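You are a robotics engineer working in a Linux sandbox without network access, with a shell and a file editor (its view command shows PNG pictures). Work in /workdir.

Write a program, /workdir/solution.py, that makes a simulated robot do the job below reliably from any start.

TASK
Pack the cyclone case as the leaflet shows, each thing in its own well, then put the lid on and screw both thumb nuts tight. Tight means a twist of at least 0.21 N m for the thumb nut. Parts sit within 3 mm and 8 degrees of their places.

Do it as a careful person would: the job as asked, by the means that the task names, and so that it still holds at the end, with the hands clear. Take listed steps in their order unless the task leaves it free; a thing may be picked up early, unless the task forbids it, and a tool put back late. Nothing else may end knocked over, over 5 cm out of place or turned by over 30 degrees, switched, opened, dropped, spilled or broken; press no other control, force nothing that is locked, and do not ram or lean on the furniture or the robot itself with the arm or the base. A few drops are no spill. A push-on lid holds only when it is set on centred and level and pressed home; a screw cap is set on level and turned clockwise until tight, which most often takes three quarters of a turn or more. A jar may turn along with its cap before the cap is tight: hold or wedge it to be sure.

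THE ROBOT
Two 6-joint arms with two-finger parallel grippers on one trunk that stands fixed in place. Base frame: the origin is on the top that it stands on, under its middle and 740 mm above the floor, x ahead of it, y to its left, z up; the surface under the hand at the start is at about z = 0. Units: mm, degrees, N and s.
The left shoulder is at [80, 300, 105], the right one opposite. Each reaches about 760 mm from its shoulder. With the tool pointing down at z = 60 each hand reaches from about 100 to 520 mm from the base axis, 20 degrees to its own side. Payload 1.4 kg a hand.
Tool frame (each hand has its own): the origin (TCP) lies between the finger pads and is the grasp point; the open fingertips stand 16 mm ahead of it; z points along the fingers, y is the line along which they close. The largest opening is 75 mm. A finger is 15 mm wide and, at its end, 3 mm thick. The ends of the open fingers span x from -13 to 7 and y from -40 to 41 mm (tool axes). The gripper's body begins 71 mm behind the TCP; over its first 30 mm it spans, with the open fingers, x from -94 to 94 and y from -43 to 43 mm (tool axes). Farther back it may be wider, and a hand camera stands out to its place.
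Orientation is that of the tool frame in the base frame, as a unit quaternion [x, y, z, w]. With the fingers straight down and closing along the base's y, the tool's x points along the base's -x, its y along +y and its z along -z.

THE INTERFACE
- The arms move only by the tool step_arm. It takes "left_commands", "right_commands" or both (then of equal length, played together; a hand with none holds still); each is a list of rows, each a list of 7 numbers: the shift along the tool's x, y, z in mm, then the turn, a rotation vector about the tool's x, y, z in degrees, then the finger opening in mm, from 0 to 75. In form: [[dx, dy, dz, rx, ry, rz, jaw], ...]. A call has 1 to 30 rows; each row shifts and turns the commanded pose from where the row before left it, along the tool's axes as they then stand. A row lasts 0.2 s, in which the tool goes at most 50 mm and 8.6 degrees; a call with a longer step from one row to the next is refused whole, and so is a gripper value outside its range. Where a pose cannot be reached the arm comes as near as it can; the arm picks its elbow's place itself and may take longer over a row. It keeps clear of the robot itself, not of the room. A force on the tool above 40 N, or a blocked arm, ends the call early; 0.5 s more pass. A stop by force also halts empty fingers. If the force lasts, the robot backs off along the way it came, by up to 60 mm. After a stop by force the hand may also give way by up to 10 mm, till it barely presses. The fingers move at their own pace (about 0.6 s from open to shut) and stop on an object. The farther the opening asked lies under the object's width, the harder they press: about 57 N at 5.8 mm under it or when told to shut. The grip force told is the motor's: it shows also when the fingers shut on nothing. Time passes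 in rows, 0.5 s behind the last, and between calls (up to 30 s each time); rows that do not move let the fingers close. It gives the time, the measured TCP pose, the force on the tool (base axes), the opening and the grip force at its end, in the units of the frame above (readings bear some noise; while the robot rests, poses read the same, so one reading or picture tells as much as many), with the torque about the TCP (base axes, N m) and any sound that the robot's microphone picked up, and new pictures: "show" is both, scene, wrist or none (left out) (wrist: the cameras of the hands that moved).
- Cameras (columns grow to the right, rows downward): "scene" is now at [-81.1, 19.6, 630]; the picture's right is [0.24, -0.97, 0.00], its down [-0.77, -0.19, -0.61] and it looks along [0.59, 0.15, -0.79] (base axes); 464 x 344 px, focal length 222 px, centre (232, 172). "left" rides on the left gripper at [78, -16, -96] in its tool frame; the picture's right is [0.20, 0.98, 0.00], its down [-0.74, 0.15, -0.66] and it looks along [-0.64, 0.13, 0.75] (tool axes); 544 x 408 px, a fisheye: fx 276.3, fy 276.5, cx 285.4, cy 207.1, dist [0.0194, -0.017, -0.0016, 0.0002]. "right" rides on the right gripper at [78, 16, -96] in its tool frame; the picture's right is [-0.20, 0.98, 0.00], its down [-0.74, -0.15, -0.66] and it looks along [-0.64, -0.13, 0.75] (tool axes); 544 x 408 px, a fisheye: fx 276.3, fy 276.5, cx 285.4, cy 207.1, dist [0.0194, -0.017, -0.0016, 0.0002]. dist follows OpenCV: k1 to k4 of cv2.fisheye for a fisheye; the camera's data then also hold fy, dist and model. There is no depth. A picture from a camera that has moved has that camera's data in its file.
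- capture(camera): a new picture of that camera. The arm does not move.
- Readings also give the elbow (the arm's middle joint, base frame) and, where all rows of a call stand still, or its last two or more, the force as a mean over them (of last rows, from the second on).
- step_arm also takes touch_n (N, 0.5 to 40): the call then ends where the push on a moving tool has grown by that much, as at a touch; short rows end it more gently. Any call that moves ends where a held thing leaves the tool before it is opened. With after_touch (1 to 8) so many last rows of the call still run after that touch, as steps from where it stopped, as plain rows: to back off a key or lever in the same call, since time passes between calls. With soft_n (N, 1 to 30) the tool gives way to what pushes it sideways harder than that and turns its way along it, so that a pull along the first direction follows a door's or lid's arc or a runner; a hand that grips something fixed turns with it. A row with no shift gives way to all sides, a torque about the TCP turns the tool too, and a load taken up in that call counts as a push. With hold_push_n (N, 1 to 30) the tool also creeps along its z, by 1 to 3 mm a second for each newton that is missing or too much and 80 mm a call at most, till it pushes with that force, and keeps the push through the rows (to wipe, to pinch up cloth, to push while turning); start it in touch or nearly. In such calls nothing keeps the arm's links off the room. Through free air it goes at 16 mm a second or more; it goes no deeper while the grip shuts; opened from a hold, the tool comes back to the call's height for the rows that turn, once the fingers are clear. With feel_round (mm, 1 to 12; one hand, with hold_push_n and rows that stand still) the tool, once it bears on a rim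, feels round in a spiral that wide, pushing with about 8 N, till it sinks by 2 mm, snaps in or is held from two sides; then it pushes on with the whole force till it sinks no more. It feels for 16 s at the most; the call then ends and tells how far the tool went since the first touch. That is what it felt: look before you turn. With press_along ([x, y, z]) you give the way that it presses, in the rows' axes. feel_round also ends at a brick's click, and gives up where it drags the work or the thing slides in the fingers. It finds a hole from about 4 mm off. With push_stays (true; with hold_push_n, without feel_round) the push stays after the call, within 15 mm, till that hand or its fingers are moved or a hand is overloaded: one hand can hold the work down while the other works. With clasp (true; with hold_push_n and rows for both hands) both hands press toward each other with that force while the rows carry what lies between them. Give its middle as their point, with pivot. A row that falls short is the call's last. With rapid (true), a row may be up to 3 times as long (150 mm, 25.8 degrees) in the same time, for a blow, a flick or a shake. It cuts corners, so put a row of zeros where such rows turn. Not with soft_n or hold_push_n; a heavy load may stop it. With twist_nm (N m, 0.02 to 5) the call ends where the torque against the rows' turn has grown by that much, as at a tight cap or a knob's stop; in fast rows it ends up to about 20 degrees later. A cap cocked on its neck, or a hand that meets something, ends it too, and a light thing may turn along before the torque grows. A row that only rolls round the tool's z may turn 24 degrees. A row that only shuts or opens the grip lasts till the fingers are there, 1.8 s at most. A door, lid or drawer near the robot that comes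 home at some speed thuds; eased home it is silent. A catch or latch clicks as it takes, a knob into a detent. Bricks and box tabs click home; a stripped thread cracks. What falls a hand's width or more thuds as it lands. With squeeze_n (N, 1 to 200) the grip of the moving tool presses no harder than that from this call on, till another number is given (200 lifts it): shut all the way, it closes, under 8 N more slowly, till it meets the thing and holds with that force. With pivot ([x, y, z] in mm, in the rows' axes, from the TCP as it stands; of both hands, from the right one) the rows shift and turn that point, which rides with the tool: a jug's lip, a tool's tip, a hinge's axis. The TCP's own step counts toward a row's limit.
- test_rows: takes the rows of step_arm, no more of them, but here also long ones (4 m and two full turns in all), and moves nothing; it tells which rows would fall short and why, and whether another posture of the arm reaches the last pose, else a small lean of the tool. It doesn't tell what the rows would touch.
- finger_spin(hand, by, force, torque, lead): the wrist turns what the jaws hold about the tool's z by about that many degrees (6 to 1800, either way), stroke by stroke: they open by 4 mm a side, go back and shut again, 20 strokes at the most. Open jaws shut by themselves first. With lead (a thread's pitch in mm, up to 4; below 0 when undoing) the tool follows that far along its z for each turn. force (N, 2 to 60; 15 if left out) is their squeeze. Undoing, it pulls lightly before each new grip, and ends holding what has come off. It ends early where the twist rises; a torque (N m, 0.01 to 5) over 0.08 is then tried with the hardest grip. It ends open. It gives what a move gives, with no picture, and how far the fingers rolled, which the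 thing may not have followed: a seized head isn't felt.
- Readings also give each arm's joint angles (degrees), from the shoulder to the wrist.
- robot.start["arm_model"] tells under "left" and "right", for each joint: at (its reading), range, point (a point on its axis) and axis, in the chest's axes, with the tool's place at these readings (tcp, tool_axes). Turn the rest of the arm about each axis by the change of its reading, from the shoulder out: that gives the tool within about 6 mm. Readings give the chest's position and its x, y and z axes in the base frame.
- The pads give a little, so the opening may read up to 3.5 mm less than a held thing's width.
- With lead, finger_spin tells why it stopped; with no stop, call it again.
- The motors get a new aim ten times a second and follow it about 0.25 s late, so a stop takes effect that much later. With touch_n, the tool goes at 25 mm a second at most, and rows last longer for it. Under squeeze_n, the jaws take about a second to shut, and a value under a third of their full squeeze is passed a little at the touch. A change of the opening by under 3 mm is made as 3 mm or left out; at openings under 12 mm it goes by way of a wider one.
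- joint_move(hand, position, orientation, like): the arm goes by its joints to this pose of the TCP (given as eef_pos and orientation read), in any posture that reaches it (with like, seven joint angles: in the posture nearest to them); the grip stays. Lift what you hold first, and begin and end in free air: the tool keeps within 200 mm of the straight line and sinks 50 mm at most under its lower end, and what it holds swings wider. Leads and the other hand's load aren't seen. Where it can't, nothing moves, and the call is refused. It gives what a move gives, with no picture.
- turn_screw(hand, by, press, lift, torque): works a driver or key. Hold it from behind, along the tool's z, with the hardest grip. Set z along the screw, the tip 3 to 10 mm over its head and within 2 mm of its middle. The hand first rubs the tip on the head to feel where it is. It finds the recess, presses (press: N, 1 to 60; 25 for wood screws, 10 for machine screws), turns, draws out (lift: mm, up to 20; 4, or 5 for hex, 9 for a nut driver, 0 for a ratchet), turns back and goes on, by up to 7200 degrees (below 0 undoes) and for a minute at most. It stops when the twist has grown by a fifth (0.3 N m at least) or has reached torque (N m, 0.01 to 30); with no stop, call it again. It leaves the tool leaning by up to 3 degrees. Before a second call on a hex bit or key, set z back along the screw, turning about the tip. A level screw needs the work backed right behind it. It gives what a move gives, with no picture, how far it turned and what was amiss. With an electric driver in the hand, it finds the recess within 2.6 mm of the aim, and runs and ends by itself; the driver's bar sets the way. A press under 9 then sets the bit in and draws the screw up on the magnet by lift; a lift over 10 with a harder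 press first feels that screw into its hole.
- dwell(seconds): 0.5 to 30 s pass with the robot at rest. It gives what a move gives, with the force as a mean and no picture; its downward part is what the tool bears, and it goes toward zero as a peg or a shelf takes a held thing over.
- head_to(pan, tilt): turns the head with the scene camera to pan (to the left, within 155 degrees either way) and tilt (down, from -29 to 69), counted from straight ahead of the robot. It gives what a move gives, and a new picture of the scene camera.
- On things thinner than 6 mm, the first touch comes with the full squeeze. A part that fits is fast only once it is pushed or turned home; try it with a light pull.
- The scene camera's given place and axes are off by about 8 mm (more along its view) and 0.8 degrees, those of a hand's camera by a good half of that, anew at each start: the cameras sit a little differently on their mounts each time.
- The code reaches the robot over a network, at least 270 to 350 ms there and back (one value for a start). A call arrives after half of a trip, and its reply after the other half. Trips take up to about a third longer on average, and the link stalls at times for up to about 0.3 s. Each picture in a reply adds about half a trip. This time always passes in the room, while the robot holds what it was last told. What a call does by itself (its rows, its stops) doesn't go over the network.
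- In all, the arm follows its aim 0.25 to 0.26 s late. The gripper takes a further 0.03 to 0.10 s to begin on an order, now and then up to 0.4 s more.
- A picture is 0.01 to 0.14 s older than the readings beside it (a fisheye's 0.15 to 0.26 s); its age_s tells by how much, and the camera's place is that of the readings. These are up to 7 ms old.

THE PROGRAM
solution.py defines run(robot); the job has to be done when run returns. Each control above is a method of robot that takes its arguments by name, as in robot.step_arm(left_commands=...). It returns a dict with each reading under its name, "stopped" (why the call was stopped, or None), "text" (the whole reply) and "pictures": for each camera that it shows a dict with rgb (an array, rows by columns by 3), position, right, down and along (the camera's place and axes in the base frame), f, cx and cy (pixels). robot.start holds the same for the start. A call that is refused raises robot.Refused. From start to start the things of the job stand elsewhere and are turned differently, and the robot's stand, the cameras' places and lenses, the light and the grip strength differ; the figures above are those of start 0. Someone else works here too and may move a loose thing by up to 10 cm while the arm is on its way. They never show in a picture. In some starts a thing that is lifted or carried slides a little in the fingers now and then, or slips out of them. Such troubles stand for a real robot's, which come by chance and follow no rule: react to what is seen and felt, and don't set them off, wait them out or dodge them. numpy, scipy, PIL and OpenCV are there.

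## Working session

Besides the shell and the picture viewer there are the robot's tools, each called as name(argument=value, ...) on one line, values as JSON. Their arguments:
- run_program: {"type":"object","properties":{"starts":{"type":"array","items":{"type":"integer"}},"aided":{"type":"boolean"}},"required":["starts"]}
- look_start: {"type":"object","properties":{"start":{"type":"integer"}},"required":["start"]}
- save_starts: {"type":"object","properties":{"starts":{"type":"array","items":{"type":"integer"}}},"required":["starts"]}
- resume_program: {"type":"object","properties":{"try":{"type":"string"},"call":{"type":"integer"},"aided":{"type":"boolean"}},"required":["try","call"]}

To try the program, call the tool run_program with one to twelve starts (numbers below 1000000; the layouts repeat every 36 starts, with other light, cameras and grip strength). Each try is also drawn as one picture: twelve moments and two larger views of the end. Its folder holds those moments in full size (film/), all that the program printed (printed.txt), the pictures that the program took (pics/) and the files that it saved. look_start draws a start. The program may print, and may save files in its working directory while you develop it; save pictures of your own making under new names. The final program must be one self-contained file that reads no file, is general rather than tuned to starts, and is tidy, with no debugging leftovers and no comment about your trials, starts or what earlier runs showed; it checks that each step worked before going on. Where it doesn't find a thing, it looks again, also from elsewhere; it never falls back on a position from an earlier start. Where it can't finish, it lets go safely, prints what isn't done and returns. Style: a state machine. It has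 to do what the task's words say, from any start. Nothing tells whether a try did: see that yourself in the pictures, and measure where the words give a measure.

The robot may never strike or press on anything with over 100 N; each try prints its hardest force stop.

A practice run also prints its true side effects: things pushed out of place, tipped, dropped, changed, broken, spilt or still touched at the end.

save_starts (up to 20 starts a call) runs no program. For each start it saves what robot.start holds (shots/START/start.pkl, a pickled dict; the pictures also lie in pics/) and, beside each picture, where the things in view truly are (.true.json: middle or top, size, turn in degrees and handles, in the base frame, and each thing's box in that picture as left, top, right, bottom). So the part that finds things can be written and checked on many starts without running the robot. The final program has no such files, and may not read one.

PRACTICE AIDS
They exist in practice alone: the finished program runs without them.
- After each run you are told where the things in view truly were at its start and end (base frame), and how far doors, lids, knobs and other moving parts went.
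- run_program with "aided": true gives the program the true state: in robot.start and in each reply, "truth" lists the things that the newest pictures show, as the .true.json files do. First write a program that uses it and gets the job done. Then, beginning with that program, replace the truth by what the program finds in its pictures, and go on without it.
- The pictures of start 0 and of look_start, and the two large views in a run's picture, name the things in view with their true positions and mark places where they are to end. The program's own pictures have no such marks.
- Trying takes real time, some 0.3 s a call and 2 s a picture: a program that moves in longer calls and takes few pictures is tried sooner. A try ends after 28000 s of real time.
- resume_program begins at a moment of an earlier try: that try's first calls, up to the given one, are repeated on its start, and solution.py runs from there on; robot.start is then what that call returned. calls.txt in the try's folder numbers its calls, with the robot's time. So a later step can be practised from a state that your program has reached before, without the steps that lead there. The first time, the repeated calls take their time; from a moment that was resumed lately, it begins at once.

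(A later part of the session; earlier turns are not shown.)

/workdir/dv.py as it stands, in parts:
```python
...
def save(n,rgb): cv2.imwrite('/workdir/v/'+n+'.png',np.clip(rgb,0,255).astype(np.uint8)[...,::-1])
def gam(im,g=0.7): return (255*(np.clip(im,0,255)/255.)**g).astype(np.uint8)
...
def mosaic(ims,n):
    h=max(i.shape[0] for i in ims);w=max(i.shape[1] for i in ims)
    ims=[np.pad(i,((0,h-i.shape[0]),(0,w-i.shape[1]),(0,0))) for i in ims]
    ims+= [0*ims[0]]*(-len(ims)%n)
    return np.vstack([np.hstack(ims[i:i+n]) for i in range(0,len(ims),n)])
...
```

run_program(starts=[2200,4562,6374,1888,3787,993,6903,895,2354,3466,6920,6300])

```text
start 2200: the program ran to its end; ended at 1613 s after 715 calls; force stops 0; side effects: none; picture: runs/040_start2200/film.png
truly, at the start (base frame, mm): cyclone case middle [350.0, 220.0, 51.0], turned -90.0 degrees; large battery middle [405.0, -10.0, 31.0], turned -180.0 degrees; large battery middle [372.0, -199.0, 31.0], turned 11.0 degrees; large battery middle [316.0, 46.0, 31.0], turned -87.0 degrees; large battery middle [290.0, -70.0, 31.0], turned 35.0 degrees; tablet tube middle [480.0, 456.0, 33.0], turned -16.0 degrees; antiseptic flask middle [415.0, 425.0, 33.0], turned 158.0 degrees; pocket radio middle [204.0, 10.0, 31.0], turned 13.0 degrees; pocket torch middle [197.0, 133.0, 15.0], turned 94.0 degrees; flat sardine tin middle [539.0, 528.0, 30.0], turned 74.0 degrees; flat sardine tin middle [365.0, 10.0, 30.0], turned -90.0 degrees; storm candle middle [201.0, 292.0, 29.0], turned -119.0 degrees; storm candle middle [286.0, 407.0, 29.0], turned -93.0 degrees; storm candle middle [197.0, 347.0, 29.0], turned -4.0 degrees; storm matchbox middle [314.0, -6.0, 27.0], turned 163.0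 degrees; bandage roll middle [425.0, 50.0, 27.0], turned 90.0 degrees
truly, at the end (base frame, mm): cyclone case middle [350.0, 220.0, 51.0], turned -90.0 degrees; orange lid middle [351.0, 220.0, 77.0], turned -90.0 degrees; thumb nut middle [350.0, 342.0, 99.0], turned 26.0 degrees; thumb nut middle [351.0, 98.0, 99.0], turned 77.0 degrees
approach: the nut doesn't show clearly
The case is packed and closed.

start 4562: the simulator could not run this start; take another

start 6374: the program ran to its end; ended at 1676 s after 699 calls; force stops 0; side effects: none; picture: runs/040_start6374/film.png
truly, at the start (base frame, mm): cyclone case middle [368.0, 85.0, 51.0], turned -135.0 degrees; large battery middle [230.0, -293.0, 31.0], turned 99.0 degrees; large battery middle [457.0, -19.0, 31.0], turned -28.0 degrees; large battery middle [186.0, 119.0, 31.0], turned 160.0 degrees; large battery middle [144.0, -164.0, 31.0], turned -14.0 degrees; tablet tube middle [339.0, 264.0, 33.0], turned -139.0 degrees; antiseptic flask middle [688.0, 221.0, 33.0], turned -5.0 degrees; pocket radio middle [114.0, 14.0, 31.0], turned -50.0 degrees; pocket torch middle [155.0, 50.0, 15.0], turned -45.0 degrees; flat sardine tin middle [583.0, 183.0, 30.0], turned -136.0 degrees; flat sardine tin middle [230.0, -74.0, 30.0], turned -135.0 degrees; storm candle middle [528.0, 215.0, 29.0], turned -93.0 degrees; storm candle middle [465.0, 282.0, 29.0], turned -24.0 degrees; storm candle middle [403.0, 336.0, 29.0], turned 147.0 degrees; storm matchbox middle [171.0, -45.0, 27.0], turned -127.0 degrees; bandage roll middle [287.0, -89.0, 27.0], turned 44.0 degrees
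truly, at the end (base frame, mm): cyclone case middle [368.0, 85.0, 51.0], turned -135.0 degrees; orange lid middle [368.0, 85.0, 77.0], turned -135.0 degrees; thumb nut middle [281.0, -1.0, 99.0], turned -155.0 degrees; thumb nut middle [454.0, 171.0, 99.0], turned 98.0 degrees
The case is packed and closed.

start 1888: the program ran to its end; ended at 1578 s after 650 calls; force stops 0; side effects: none; picture: runs/040_start1888/film.png
truly, at the start (base frame, mm): cyclone case middle [403.0, 120.0, 51.0], turned -135.0 degrees; large battery middle [167.0, -232.0, 31.0], turned 31.0 degrees; large battery middle [247.0, 11.0, 31.0], turned -52.0 degrees; large battery middle [488.0, 14.0, 31.0], turned -105.0 degrees; large battery middle [185.0, -117.0, 31.0], turned -142.0 degrees; tablet tube middle [338.0, 276.0, 33.0], turned 153.0 degrees; antiseptic flask middle [506.0, 244.0, 33.0], turned -45.0 degrees; pocket radio middle [168.0, 1.0, 31.0], turned -27.0 degrees; pocket torch middle [165.0, 94.0, 15.0], turned -51.0 degrees; flat sardine tin middle [613.0, 218.0, 30.0], turned 40.0 degrees; flat sardine tin middle [263.0, -51.0, 30.0], turned -134.0 degrees; storm candle middle [477.0, 272.0, 29.0], turned -135.0 degrees; storm candle middle [723.0, 210.0, 29.0], turned 81.0 degrees; storm candle middle [397.0, 335.0, 29.0], turned -121.0 degrees; storm matchbox middle [242.0, 173.0, 27.0], turned 15.0 degrees; bandage roll middle [336.0, -53.0, 27.0], turned 45.0 degrees
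truly, at the end (base frame, mm): cyclone case middle [403.0, 120.0, 51.0], turned -135.0 degrees; orange lid middle [402.0, 120.0, 77.0], turned -135.0 degrees; thumb nut middle [317.0, 34.0, 99.0], turned 32.0 degrees; thumb nut middle [489.0, 207.0, 99.0], turned 177.0 degrees
The case is packed and closed.

start 3787: the program ran to its end; ended at 1641 s after 686 calls; force stops 0; side effects: none; picture: runs/040_start3787/film.png
truly, at the start (base frame, mm): cyclone case middle [403.0, 120.0, 51.0], turned -135.0 degrees; large battery middle [221.0, 142.0, 31.0], turned 93.0 degrees; large battery middle [223.0, 4.0, 31.0], turned -135.0 degrees; large battery middle [265.0, 18.0, 31.0], turned -135.0 degrees; large battery middle [225.0, -210.0, 31.0], turned 166.0 degrees; tablet tube middle [648.0, 222.0, 33.0], turned -165.0 degrees; antiseptic flask middle [506.0, 244.0, 33.0], turned -45.0 degrees; pocket radio middle [126.0, 60.0, 31.0], turned -42.0 degrees; pocket torch middle [202.0, 81.0, 15.0], turned -45.0 degrees; flat sardine tin middle [728.0, 259.0, 30.0], turned 79.0 degrees; flat sardine tin middle [251.0, -91.0, 30.0], turned -148.0 degrees; storm candle middle [477.0, 272.0, 29.0], turned -135.0 degrees; storm candle middle [614.0, 159.0, 29.0], turned 115.0 degrees; storm candle middle [356.0, 295.0, 29.0], turned 18.0 degrees; storm matchbox middle [210.0, -48.0, 27.0], turned -147.0 degrees; bandage roll middle [336.0, -53.0, 27.0], turned 45.0 degrees
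truly, at the end (base frame, mm): cyclone case middle [403.0, 120.0, 51.0], turned -135.0 degrees; orange lid middle [403.0, 119.0, 77.0], turned -135.0 degrees; thumb nut middle [317.0, 34.0, 99.0], turned -46.0 degrees; thumb nut middle [489.0, 206.0, 99.0], turned 76.0 degrees
sink: the tube doesn't go down
The case is packed and closed.

start 993: the program ran to its end; ended at 1495 s after 626 calls; force stops 0; side effects: none; picture: runs/040_start993/film.png
truly, at the start (base frame, mm): cyclone case middle [350.0, 220.0, 51.0], turned -90.0 degrees; large battery middle [200.0, 102.0, 31.0], turned 106.0 degrees; large battery middle [309.0, -40.0, 31.0], turned -96.0 degrees; large battery middle [369.0, 35.0, 31.0], turned -83.0 degrees; large battery middle [355.0, -208.0, 31.0], turned 13.0 degrees; tablet tube middle [484.0, 80.0, 33.0], turned 101.0 degrees; antiseptic flask middle [366.0, 415.0, 33.0], turned 7.0 degrees; pocket radio middle [204.0, -21.0, 31.0], turned 14.0 degrees; pocket torch middle [228.0, 43.0, 15.0], turned 2.0 degrees; flat sardine tin middle [457.0, 504.0, 30.0], turned 60.0 degrees; flat sardine tin middle [465.0, -78.0, 30.0], turned -154.0 degrees; storm candle middle [297.0, 413.0, 29.0], turned -97.0 degrees; storm candle middle [210.0, 403.0, 29.0], turned -90.0 degrees; storm candle middle [193.0, 314.0, 29.0], turned 117.0 degrees; storm matchbox middle [428.0, -198.0, 27.0], turned -17.0 degrees; bandage roll middle [425.0, 50.0, 27.0], turned 90.0 degrees
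truly, at the end (base frame, mm): cyclone case middle [350.0, 220.0, 51.0], turned -90.0 degrees; orange lid middle [350.0, 219.0, 77.0], turned -90.0 degrees; thumb nut middle [350.0, 98.0, 99.0], turned -4.0 degrees; thumb nut middle [350.0, 342.0, 99.0], turned 0.0 degrees
The case is packed and closed.

start 6903: the program ran to its end; ended at 1616 s after 719 calls; force stops 0; side effects: none; picture: runs/040_start6903/film.png
truly, at the start (base frame, mm): cyclone case middle [403.0, 120.0, 51.0], turned -135.0 degrees; large battery middle [279.0, -81.0, 31.0], turned 135.0 degrees; large battery middle [463.0, -11.0, 31.0], turned 146.0 degrees; large battery middle [257.0, 18.0, 31.0], turned -140.0 degrees; large battery middle [245.0, -173.0, 31.0], turned 126.0 degrees; tablet tube middle [538.0, 215.0, 33.0], turned -45.0 degrees; antiseptic flask middle [648.0, 184.0, 33.0], turned 163.0 degrees; pocket radio middle [159.0, -24.0, 31.0], turned -51.0 degrees; pocket torch middle [156.0, 89.0, 15.0], turned -50.0 degrees; flat sardine tin middle [606.0, 213.0, 30.0], turned -134.0 degrees; flat sardine tin middle [265.0, -39.0, 30.0], turned -135.0 degrees; storm candle middle [686.0, 262.0, 29.0], turned 104.0 degrees; storm candle middle [438.0, 322.0, 29.0], turned -133.0 degrees; storm candle middle [342.0, 275.0, 29.0], turned -36.0 degrees; storm matchbox middle [256.0, 172.0, 27.0], turned -30.0 degrees; bandage roll middle [364.0, -84.0, 27.0], turned 51.0 degrees
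truly, at the end (base frame, mm): cyclone case middle [403.0, 120.0, 51.0], turned -135.0 degrees; orange lid middle [404.0, 120.0, 76.0], turned -135.0 degrees; thumb nut middle [489.0, 206.0, 99.0], turned 68.0 degrees; thumb nut middle [317.0, 34.0, 99.0], turned -161.0 degrees
lift: stopped in row 4 (left hand): the held thing left the tool; the commanded pose is now the measured one
The case is packed and closed.

start 895: the program ran to its end; ended at 1844 s after 804 calls; force stops 0; side effects: none; picture: runs/040_start895/film.png
truly, at the start (base frame, mm): cyclone case middle [368.0, 85.0, 51.0], turned -135.0 degrees; large battery middle [216.0, -210.0, 31.0], turned -35.0 degrees; large battery middle [213.0, 151.0, 31.0], turned -161.0 degrees; large battery middle [230.0, -18.0, 31.0], turned -135.0 degrees; large battery middle [100.0, -145.0, 31.0], turned -59.0 degrees; tablet tube middle [569.0, 105.0, 33.0], turned 143.0 degrees; antiseptic flask middle [535.0, 67.0, 33.0], turned 132.0 degrees; pocket radio middle [117.0, 31.0, 31.0], turned -41.0 degrees; pocket torch middle [166.0, 46.0, 15.0], turned -45.0 degrees; flat sardine tin middle [589.0, 216.0, 30.0], turned -121.0 degrees; flat sardine tin middle [225.0, -85.0, 30.0], turned -135.0 degrees; storm candle middle [453.0, 227.0, 29.0], turned -132.0 degrees; storm candle middle [436.0, -38.0, 29.0], turned -41.0 degrees; storm candle middle [359.0, 290.0, 29.0], turned -94.0 degrees; storm matchbox middle [165.0, -80.0, 27.0], turned -40.0 degrees; bandage roll middle [146.0, -248.0, 27.0], turned 4.0 degrees
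truly, at the end (base frame, mm): cyclone case middle [367.0, 85.0, 51.0], turned -135.0 degrees; orange lid middle [366.0, 86.0, 77.0], turned -135.0 degrees; thumb nut middle [454.0, 171.0, 99.0], turned -152.0 degrees; thumb nut middle [281.0, -1.0, 99.0], turned -152.0 degrees
carry: stopped in row 4 (left hand): the held thing left the tool; the commanded pose is now the measured one
approach: the hand didn't get to the tin
fit: the matchbox doesn't go into its seat
inspect: out of reach
The case is packed and closed.

start 2354: the program ran to its end; ended at 1564 s after 663 calls; force stops 0; side effects: none; picture: runs/040_start2354/film.png
truly, at the start (base frame, mm): cyclone case middle [403.0, 120.0, 51.0], turned -135.0 degrees; large battery middle [285.0, -138.0, 31.0], turned 41.0 degrees; large battery middle [193.0, -27.0, 31.0], turned -147.0 degrees; large battery middle [254.0, 14.0, 31.0], turned -140.0 degrees; large battery middle [123.0, -121.0, 31.0], turned -160.0 degrees; tablet tube middle [715.0, 220.0, 33.0], turned -63.0 degrees; antiseptic flask middle [654.0, 187.0, 33.0], turned 14.0 degrees; pocket radio middle [173.0, 53.0, 31.0], turned -45.0 degrees; pocket torch middle [202.0, 81.0, 15.0], turned -45.0 degrees; flat sardine tin middle [605.0, 216.0, 30.0], turned -135.0 degrees; flat sardine tin middle [264.0, -45.0, 30.0], turned -136.0 degrees; storm candle middle [351.0, 271.0, 29.0], turned 149.0 degrees; storm candle middle [439.0, 342.0, 29.0], turned -112.0 degrees; storm candle middle [489.0, 286.0, 29.0], turned -117.0 degrees; storm matchbox middle [217.0, 146.0, 27.0], turned 28.0 degrees; bandage roll middle [336.0, -53.0, 27.0], turned 45.0 degrees
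truly, at the end (base frame, mm): cyclone case middle [403.0, 120.0, 51.0], turned -135.0 degrees; orange lid middle [403.0, 119.0, 77.0], turned -135.0 degrees; thumb nut middle [317.0, 34.0, 99.0], turned -157.0 degrees; thumb nut middle [489.0, 206.0, 99.0], turned 64.0 degrees
The case is packed and closed.

start 3466: the program ran to its end; ended at 1733 s after 713 calls; force stops 0; side effects: none; picture: runs/040_start3466/film.png
truly, at the start (base frame, mm): cyclone case middle [403.0, 120.0, 51.0], turned -135.0 degrees; large battery middle [265.0, -136.0, 31.0], turned -128.0 degrees; large battery middle [184.0, -26.0, 31.0], turned -130.0 degrees; large battery middle [265.0, 18.0, 31.0], turned -135.0 degrees; large battery middle [382.0, -88.0, 31.0], turned 43.0 degrees; tablet tube middle [237.0, 178.0, 33.0], turned -32.0 degrees; antiseptic flask middle [708.0, 226.0, 33.0], turned 43.0 degrees; pocket radio middle [173.0, 53.0, 31.0], turned -45.0 degrees; pocket torch middle [202.0, 81.0, 15.0], turned -45.0 degrees; flat sardine tin middle [610.0, 245.0, 30.0], turned 120.0 degrees; flat sardine tin middle [265.0, -39.0, 30.0], turned -135.0 degrees; storm candle middle [507.0, 33.0, 29.0], turned -60.0 degrees; storm candle middle [678.0, 350.0, 29.0], turned -137.0 degrees; storm candle middle [349.0, 290.0, 29.0], turned -141.0 degrees; storm matchbox middle [244.0, -18.0, 27.0], turned -135.0 degrees; bandage roll middle [318.0, -77.0, 27.0], turned 52.0 degrees
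truly, at the end (base frame, mm): cyclone case middle [403.0, 120.0, 51.0], turned -135.0 degrees; orange lid middle [402.0, 120.0, 77.0], turned -135.0 degrees; thumb nut middle [489.0, 206.0, 99.0], turned 107.0 degrees; thumb nut middle [316.0, 34.0, 99.0], turned 102.0 degrees
The case is packed and closed.

start 6920: the program ran to its end; ended at 1804 s after 772 calls; force stops 0; side effects: none; picture: runs/040_start6920/film.png
truly, at the start (base frame, mm): cyclone case middle [403.0, 120.0, 51.0], turned -135.0 degrees; large battery middle [363.0, -86.0, 31.0], turned -47.0 degrees; large battery middle [203.0, -23.0, 31.0], turned -143.0 degrees; large battery middle [265.0, 18.0, 31.0], turned -135.0 degrees; large battery middle [181.0, -158.0, 31.0], turned -152.0 degrees; tablet tube middle [616.0, 154.0, 33.0], turned 3.0 degrees; antiseptic flask middle [579.0, 267.0, 33.0], turned -97.0 degrees; pocket radio middle [128.0, 57.0, 31.0], turned -72.0 degrees; pocket torch middle [231.0, 169.0, 15.0], turned 19.0 degrees; flat sardine tin middle [605.0, 216.0, 30.0], turned -135.0 degrees; flat sardine tin middle [265.0, -39.0, 30.0], turned -135.0 degrees; storm candle middle [726.0, 276.0, 29.0], turned 157.0 degrees; storm candle middle [353.0, 295.0, 29.0], turned 88.0 degrees; storm candle middle [516.0, 295.0, 29.0], turned 71.0 degrees; storm matchbox middle [233.0, -251.0, 27.0], turned -72.0 degrees; bandage roll middle [415.0, -60.0, 27.0], turned 27.0 degrees
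truly, at the end (base frame, mm): cyclone case middle [403.0, 120.0, 51.0], turned -135.0 degrees; orange lid middle [403.0, 121.0, 76.0], turned -135.0 degrees; thumb nut middle [317.0, 34.0, 99.0], turned -134.0 degrees; thumb nut middle [489.0, 206.0, 99.0], turned 140.0 degrees
fit: the matchbox doesn't go into its seat
The case is packed and closed.

start 6300: the program ran to its end; ended at 1485 s after 621 calls; force stops 0; side effects: none; picture: runs/040_start6300/film.png
truly, at the start (base frame, mm): cyclone case middle [403.0, 120.0, 51.0], turned -135.0 degrees; large battery middle [279.0, -81.0, 31.0], turned 135.0 degrees; large battery middle [196.0, -35.0, 31.0], turned -144.0 degrees; large battery middle [261.0, 18.0, 31.0], turned -132.0 degrees; large battery middle [345.0, -64.0, 31.0], turned -47.0 degrees; tablet tube middle [534.0, 227.0, 33.0], turned -45.0 degrees; antiseptic flask middle [503.0, 257.0, 33.0], turned -42.0 degrees; pocket radio middle [130.0, 64.0, 31.0], turned -65.0 degrees; pocket torch middle [202.0, 81.0, 15.0], turned -45.0 degrees; flat sardine tin middle [618.0, 190.0, 30.0], turned 102.0 degrees; flat sardine tin middle [265.0, -39.0, 30.0], turned -135.0 degrees; storm candle middle [690.0, 303.0, 29.0], turned 100.0 degrees; storm candle middle [458.0, 328.0, 29.0], turned -147.0 degrees; storm candle middle [403.0, 305.0, 29.0], turned -47.0 degrees; storm matchbox middle [265.0, -127.0, 27.0], turned -45.0 degrees; bandage roll middle [416.0, -59.0, 27.0], turned 132.0 degrees
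truly, at the end (base frame, mm): cyclone case middle [403.0, 120.0, 51.0], turned -135.0 degrees; orange lid middle [404.0, 120.0, 77.0], turned -135.0 degrees; thumb nut middle [489.0, 206.0, 99.0], turned -116.0 degrees; thumb nut middle [317.0, 34.0, 99.0], turned 24.0 degrees
The case is packed and closed.
```

```bash
cd /workdir; ls runs | tail -20; ls runs/040_start6903 | head; ls runs/040_start6903/pics | wc -l; cat runs/040_start6903/printed.txt | cut -c1-200 | head -40; cmp solution.py old/final_a.py && echo same; wc -l solution.py
```

```text
038_start147
038_start21
038_start28
038_start3
038_start44
038_start7
038_start78
039_start10
039_start28
040_start1888
040_start2200
040_start2354
040_start3466
040_start3787
040_start6300
040_start6374
040_start6903
040_start6920
040_start895
040_start993
calls.txt
film
film.png
pics
printed.txt
solution.py
330
lift: stopped in row 4 (left hand): the held thing left the tool; the commanded pose is now the measured one
The case is packed and closed.
same
2328 solution.py
```

```bash
cd /workdir; cat dv.py | head -80
```

```text
import os
os.environ['OPENBLAS_NUM_THREADS']='1'
import pickle, json, time, glob
from lib import *
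import lib
np.set_printoptions(precision=2,suppress=True,linewidth=170)
NAME={'cyclone case':'case','large battery':'battery','tablet tube':'tube','antiseptic flask':'flask','pocket radio':'radio','pocket torch':'torch','flat sardine tin':'tin','storm candle':'candle','storm matchbox':'matchbox','bandage roll':'bandage','orange lid':'lid'}
def tpose(t): return shift(t['centre'][0],t['centre'][1],t['foot_top_z'][0])@turn(2,t['yaw'])
def save(n,rgb): cv2.imwrite('/workdir/v/'+n+'.png',np.clip(rgb,0,255).astype(np.uint8)[...,::-1])
def gam(im,g=0.7): return (255*(np.clip(im,0,255)/255.)**g).astype(np.uint8)
def overlay(w,name,view,s=2,pic=None):
    im=cv2.resize(gam(view.rgb if pic is None else pic),None,fx=s,fy=s,interpolation=cv2.INTER_CUBIC)
    into=inv(w.camera[name].pose())
    B,P=w.scenery(name)
    for b,(local,n,found) in zip(B,view.marks(P,len(B),2) if B else []):
        if not len(local): continue
        u=view.lens.pixels(apply(into@b.pose(),local))
        for p,f in zip(u,found):
            c=(255,0,0) if not np.isfinite(f[0]) else (0,255,0) if norm(p-f)<0.7 else (255,255,0)
            cv2.circle(im,tuple(np.int32((p+.5)*s*16-8)),16+4*s,c,-1,cv2.LINE_AA,4)
        if hasattr(b,'kind'): cv2.putText(im,b.kind,tuple(np.int32(u.mean(0)*s)),0,.45,(255,255,255),1,cv2.LINE_AA)
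    return im
def mosaic(ims,n):
    h=max(i.shape[0] for i in ims);w=max(i.shape[1] for i in ims)
    ims=[np.pad(i,((0,h-i.shape[0]),(0,w-i.shape[1]),(0,0))) for i in ims]
    ims+= [0*ims[0]]*(-len(ims)%n)
    return np.vstack([np.hstack(ims[i:i+n]) for i in range(0,len(ims),n)])
def startof(run):
    """start dict rebuilt from a run folder"""
    s=dict(pictures={})
    for c in('scene','left','right'):
        j=json.load(open(f'{run}/pics/000_{c}.json'));j['rgb']=cv2.imread(f'{run}/pics/000_{c}.png')[...,::-1];s['pictures'][c]=j
    return s
def lay_truth(w,things,sig=0.3):
    for t in things:
        if t['name'] in NAME and t['tilt']<2:
            b=w.add(NAME[t['name']],tpose(t));b.put(None,shift(*b.middle()),b.pose(),np.array([.02,.02,.3,sig,sig,.02]));b.true=t
            if b.kind=='case':
                l=w.add('leaflet',tpose(t)@shift(y=268))
def logs(run):
    L=[e for e in pickle.load(open(run+'/log.pkl','rb'))]
    th={}
    for e in L:
        for t in e['r'].get('truth',[]): th[t['name'],tuple(np.round(np.array(t['centre'])/8))]=t
    s=dict(L[0]['r']);s['pictures']=startof(run)['pictures']
    return s,[e['r'] for e in L if e['r']['pictures']],list(th.values())
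def calls(run):
    out=[];f=open(run+'/calls.pkl','rb')
    while True:
        try: out.append(pickle.load(f))
        except EOFError: return out
def data(run):
    """start, replies with pictures (rgb loaded), true things"""
    if os.path.exists(run+'/log.pkl'): return logs(run)
    C=calls(run);files=sorted(glob.glob(run+'/pics/*.png'));q={c:[f for f in files if f.endswith(c+'.png')] for c in('left','right','scene')}
    th={};R=[];last={}
    for n,k,r in C:
        for t in r.get('truth') or []: th[t['name'],tuple(np.round(np.array(t['centre'])/8))]=t
        for c,p in r['pictures'].items(): p['rgb']=cv2.imread(q[c].pop(0))[...,::-1]
        last={**last,**r}
        if r['pictures']: R.append(last)
    return R[0],R[1:],list(th.values())
RUNS=['runs/006_start9','runs/008_start111','runs/010_start0']+sorted(glob.glob('runs/011_*'))
```

```bash
cd /workdir; for s in 2200 6374 1888 3787 993 6903 895 2354 3466 6920 6300; do echo "== $s"; ls runs/040_start$s/pics/*.png | wc -l; wc -l runs/040_start$s/calls.txt; ls runs/040_start$s/film | tr '\n' ' '; echo; done; head -20 runs/040_start6903/calls.txt | cut -c1-250; ls runs/040_start6903/pics | tail -30 | tr '\n' ' '
```

```text
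== 2200
165
715 runs/040_start2200/calls.txt
00_0s.png 01_64s.png 02_102s.png 03_175s.png 04_272s.png 05_373s.png 06_573s.png 07_747s.png 08_926s.png 09_1146s.png 10_1342s.png 11_1613s.png 
== 6374
162
699 runs/040_start6374/calls.txt
00_0s.png 01_56s.png 02_102s.png 03_165s.png 04_266s.png 05_417s.png 06_578s.png 07_796s.png 08_982s.png 09_1212s.png 10_1419s.png 11_1676s.png 
== 1888
152
650 runs/040_start1888/calls.txt
00_0s.png 01_56s.png 02_101s.png 03_159s.png 04_257s.png 05_360s.png 06_553s.png 07_725s.png 08_895s.png 09_1115s.png 10_1304s.png 11_1578s.png 
== 3787
161
686 runs/040_start3787/calls.txt
00_0s.png 01_51s.png 02_115s.png 03_176s.png 04_279s.png 05_388s.png 06_596s.png 07_814s.png 08_1014s.png 09_1190s.png 10_1465s.png 11_1641s.png 
== 993
148
626 runs/040_start993/calls.txt
00_0s.png 01_54s.png 02_94s.png 03_151s.png 04_240s.png 05_345s.png 06_531s.png 07_691s.png 08_852s.png 09_1054s.png 10_1238s.png 11_1495s.png 
== 6903
165
719 runs/040_start6903/calls.txt
00_0s.png 01_52s.png 02_100s.png 03_169s.png 04_266s.png 05_372s.png 06_570s.png 07_743s.png 08_913s.png 09_1129s.png 10_1324s.png 11_1616s.png 
== 895
176
804 runs/040_start895/calls.txt
00_0s.png 01_71s.png 02_122s.png 03_178s.png 04_277s.png 05_429s.png 06_659s.png 07_862s.png 08_1066s.png 09_1248s.png 10_1541s.png 11_1844s.png 
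== 2354
154
663 runs/040_start2354/calls.txt
00_0s.png 01_58s.png 02_103s.png 03_165s.png 04_253s.png 05_354s.png 06_545s.png 07_713s.png 08_886s.png 09_1103s.png 10_1294s.png 11_1564s.png 
== 3466
167
713 runs/040_start3466/calls.txt
00_0s.png 01_63s.png 02_102s.png 03_175s.png 04_288s.png 05_398s.png 06_618s.png 07_806s.png 08_995s.png 09_1223s.png 10_1436s.png 11_1733s.png 
== 6920
176
772 runs/040_start6920/calls.txt
00_0s.png 01_58s.png 02_110s.png 03_168s.png 04_271s.png 05_418s.png 06_639s.png 07_830s.png 08_1023s.png 09_1194s.png 10_1474s.png 11_1804s.png 
== 6300
143
621 runs/040_start6300/calls.txt
00_0s.png 01_37s.png 02_101s.png 03_150s.png 04_246s.png 05_341s.png 06_524s.png 07_721s.png 08_893s.png 09_1050s.png 10_1302s.png 11_1485s.png 
1 4.1 s step_arm
2 7.6 s step_arm
3 8.6 s step_arm
4 11.7 s step_arm
5 12.7 s step_arm
6 18.7 s step_arm
7 23.8 s step_arm
8 24.8 s step_arm
9 27.3 s step_arm
10 28.4 s step_arm
11 31.5 s step_arm
12 32.6 s step_arm
13 35.5 s step_arm
14 36.6 s step_arm
15 39.9 s step_arm
16 40.9 s step_arm
17 45.1 s step_arm
18 48.2 s step_arm
19 49.2 s step_arm
20 52.0 s step_arm
580_left.json 580_left.png 584_left.json 584_left.png 591_left.json 591_left.png 593_left.json 593_left.png 595_left.json 595_left.png 670_left.json 670_left.png 673_left.json 673_left.png 675_left.json 675_left.png 680_left.json 680_left.png 682_left.json 682_left.png 684_left.json 684_left.png 690_left.json 690_left.png 692_left.json 692_left.png 694_left.json 694_left.png 780_left.json 780_left.png 
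```

View /workdir/runs/040_start6903/film.png

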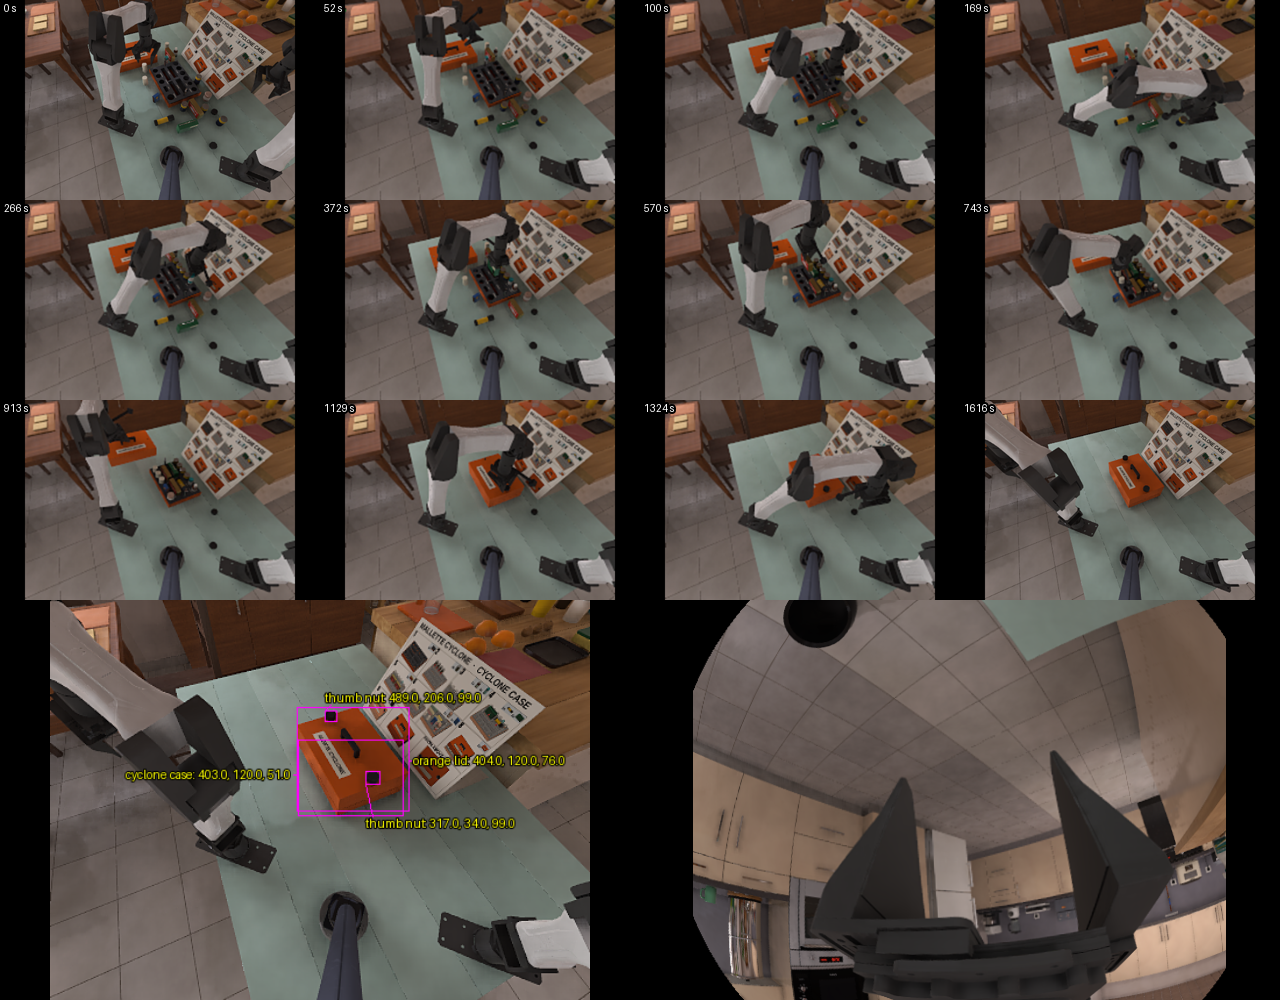

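```bash
cd /workdir; cat > sheet40.py <<'E'
import sys,glob,cv2,numpy as np
from dv import mosaic,gam,save
s=sys.argv[1];a,b=int(sys.argv[2]),int(sys.argv[3])
F=sorted(glob.glob(f'runs/040_start{s}/pics/*.png'))
ims=[]
for f in F[a:b if b else None]:
    im=cv2.resize(gam(cv2.imread(f)[...,::-1]),(240,180),interpolation=cv2.INTER_AREA).copy()
    cv2.putText(im,f.split('/')[-1][:-4],(3,14),0,.45,(255,255,0),1,cv2.LINE_AA);ims.append(im)
save('sheet',mosaic(ims,7))
E
python3 sheet40.py 6903 -63 -21; grep -n "def inspect" -A48 solution.py | cut -c1-170
```

```text
1995:    def inspect(self):
1996-        """Looks into the case from two sides, and takes back what doesn't show in its well."""
1997-        world, evidence = self.world, np.zeros((len(self.packed), 2))
1998-        for x in pm(60):
1999-            if self.go_look(apply(world.case.pose(), np.array([[x, 0, 50.0]]))[0]):
2000-                view = self.look()
2001-                depth = front(world.render(self.arm.hand)[2])[0]
2002-                empty = depth, np.full(len(depth), PAINT["foam"])
2003-                evidence += [view.match(body.shape, body.pose(), empty, 3) for body in self.packed.values()]
2004-        gone = [seat for seat, (gain, area) in zip(self.packed, evidence) if gain < -0.3 * area - 100 and world.present("case")]
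2005-        for seat in gone:
2006-            world.unpack(self.packed.pop(seat))
2007-        self.inspected = not gone
2008-        return self.choose
2009-
2010-    # ---- states: picking
2011-
2012-    def sight(self, planned, closely):
2013-        """Looks at the thing to pick; gives the tool's pose for its grip, or None if things lie otherwise than planned."""
2014-        body, station = self.plan.body, self.station
2015-        self.look()
2016-        pose = body.pose() @ inv(planned) @ station.pose
2017-        moved, tool, others = untwist(inv(station.pose) @ pose), pose @ station.hold, Room(self.world, station.hand, [body])
2018-        if (body.status != "loose" or self.missing() or norm(moved[3:]) > 8 or norm(moved[:3]) > 8
2019-                or min(others.fingers(tool, station.opening), others.rest(inverse(station.hand, tool)[None], station.opening)[0]) < 0.3):
2020-            return None
2021-        in_view = body.fit is not None and body.fit.marks > 20
2022-        unclear = not body.fit.fair if in_view else closely
2023-        if unclear and self.setbacks[body] < (2 if in_view else 1):
2024-            raise Setback(f"the {body.kind} doesn't show clearly")
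2025-        return tool
2026-
2027-    def approach(self):
2028-        """Goes to the standoff over a thing, and then lower, as long as the pictures show it where it was."""
2029-        body, station = self.plan.body, self.plan.pick
2030-        self.station, planned, arm = station, body.pose(), self.use(station.hand)
2031-        standoff, above = shift(*station.lift) @ station.pose @ station.hold, shift(z=min(station.rise, 30))
2032-        arm.jaw = station.opening
2033-        self.travel(arm, leaning(self.world, arm.hand, standoff)[0])
2034-        tool = self.sight(planned, False)
2035-        if tool is None:
2036-            return self.choose
2037-        self.move(above @ tool)
2038-        tool = self.sight(planned, True)
2039-        if tool is None:
2040-            self.move(standoff)
2041-            return self.choose
2042-        self.plunge(above @ tool, tool, 1.5)
2043-        for tolerance in (3.5, 3, 3, 4):
```

View /workdir/v/sheet.png

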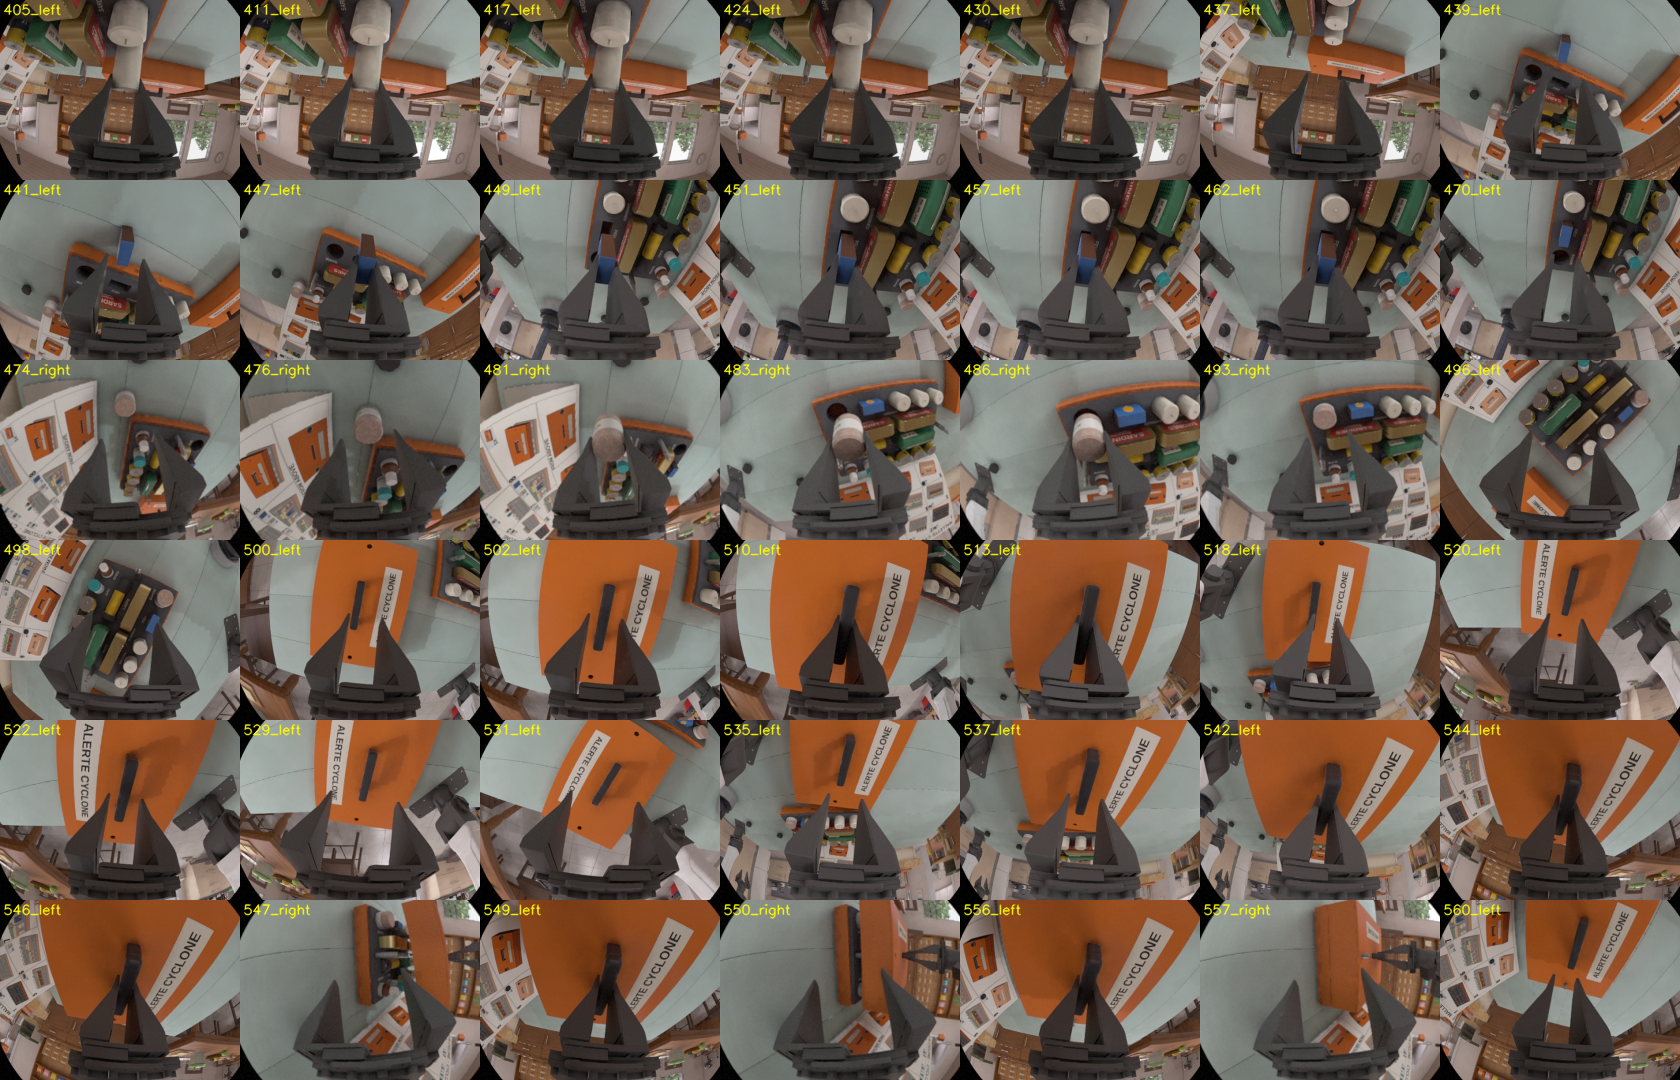

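```bash
cd /workdir; cat > insp40.py <<'E'
import sys,glob,cv2,numpy as np
from dv import mosaic,gam,save
def orange(f):
    h=cv2.cvtColor(cv2.imread(f),cv2.COLOR_BGR2HSV);return ((h[...,0]>3)&(h[...,0]<14)&(h[...,1]>175)&(h[...,2]>60)).mean()
for s in '2200 6374 1888 3787 993 6903 895 2354 3466 6920 6300'.split():
    F=sorted(glob.glob(f'runs/040_start{s}/pics/*.png'));o=[orange(f) for f in F]
    k=[i for i in range(len(F)//2,len(F)-1) if o[i]>.1 and o[i+1]>.1][0]
    print(s,[(f.split('/')[-1][:-4],round(x,2)) for f,x in zip(F[k-6:k+2],o[k-6:k+2])])
    ims=[]
    for f in F[k-4:k]:
        im=cv2.resize(gam(cv2.imread(f)[...,::-1]),None,fx=1.45,fy=1.45,interpolation=cv2.INTER_CUBIC).copy()
        cv2.putText(im,s+' '+f.split('/')[-1][:-4],(3,20),0,.7,(255,255,0),1,cv2.LINE_AA);ims.append(im)
    save('insp'+s,mosaic(ims,2))
E
python3 insp40.py | sed 's/np.float64//g' | cut -c1-220
```

```text
2200 [('311_left', (0.03)), ('316_left', (0.06)), ('318_left', (0.02)), ('320_left', (0.02)), ('327_left', (0.02)), ('335_left', (0.02)), ('337_left', (0.13)), ('339_left', (0.11))]
6374 [('339_left', (0.06)), ('341_left', (0.06)), ('346_left', (0.06)), ('349_left', (0.03)), ('351_left', (0.04)), ('359_left', (0.03)), ('361_left', (0.14)), ('363_left', (0.16))]
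1888 [('278_left', (0.02)), ('284_left', (0.03)), ('286_left', (0.05)), ('288_left', (0.04)), ('297_left', (0.05)), ('299_left', (0.14)), ('301_left', (0.11)), ('308_left', (0.13))]
3787 [('363_left', (0.02)), ('368_left', (0.03)), ('370_left', (0.07)), ('372_left', (0.06)), ('378_left', (0.06)), ('385_left', (0.07)), ('387_left', (0.12)), ('389_left', (0.15))]
993 [('273_left', (0.0)), ('281_left', (0.01)), ('283_left', (0.03)), ('285_left', (0.04)), ('290_left', (0.04)), ('297_left', (0.03)), ('299_left', (0.12)), ('301_left', (0.15))]
6903 [('315_left', (0.11)), ('317_left', (0.1)), ('324_left', (0.11)), ('327_left', (0.06)), ('329_left', (0.05)), ('335_left', (0.08)), ('337_left', (0.13)), ('339_left', (0.12))]
895 [('378_left', (0.08)), ('380_left', (0.07)), ('388_left', (0.1)), ('391_left', (0.03)), ('393_left', (0.03)), ('401_left', (0.03)), ('404_left', (0.13)), ('406_left', (0.15))]
2354 [('439_left', (0.03)), ('444_left', (0.02)), ('449_left', (0.02)), ('457_left', (0.03)), ('459_left', (0.02)), ('461_left', (0.03)), ('464_left', (0.13)), ('466_left', (0.26))]
3466 [('336_left', (0.03)), ('339_left', (0.03)), ('341_left', (0.04)), ('347_left', (0.04)), ('353_left', (0.04)), ('361_left', (0.03)), ('363_left', (0.1)), ('365_left', (0.1))]
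6920 [('323_left', (0.06)), ('325_left', (0.05)), ('330_left', (0.05)), ('333_left', (0.05)), ('335_left', (0.04)), ('343_left', (0.06)), ('345_left', (0.11)), ('347_left', (0.12))]
6300 [('292_left', (0.03)), ('295_left', (0.03)), ('297_left', (0.04)), ('304_left', (0.04)), ('309_left', (0.04)), ('317_left', (0.03)), ('320_left', (0.15)), ('322_left', (0.15))]
```

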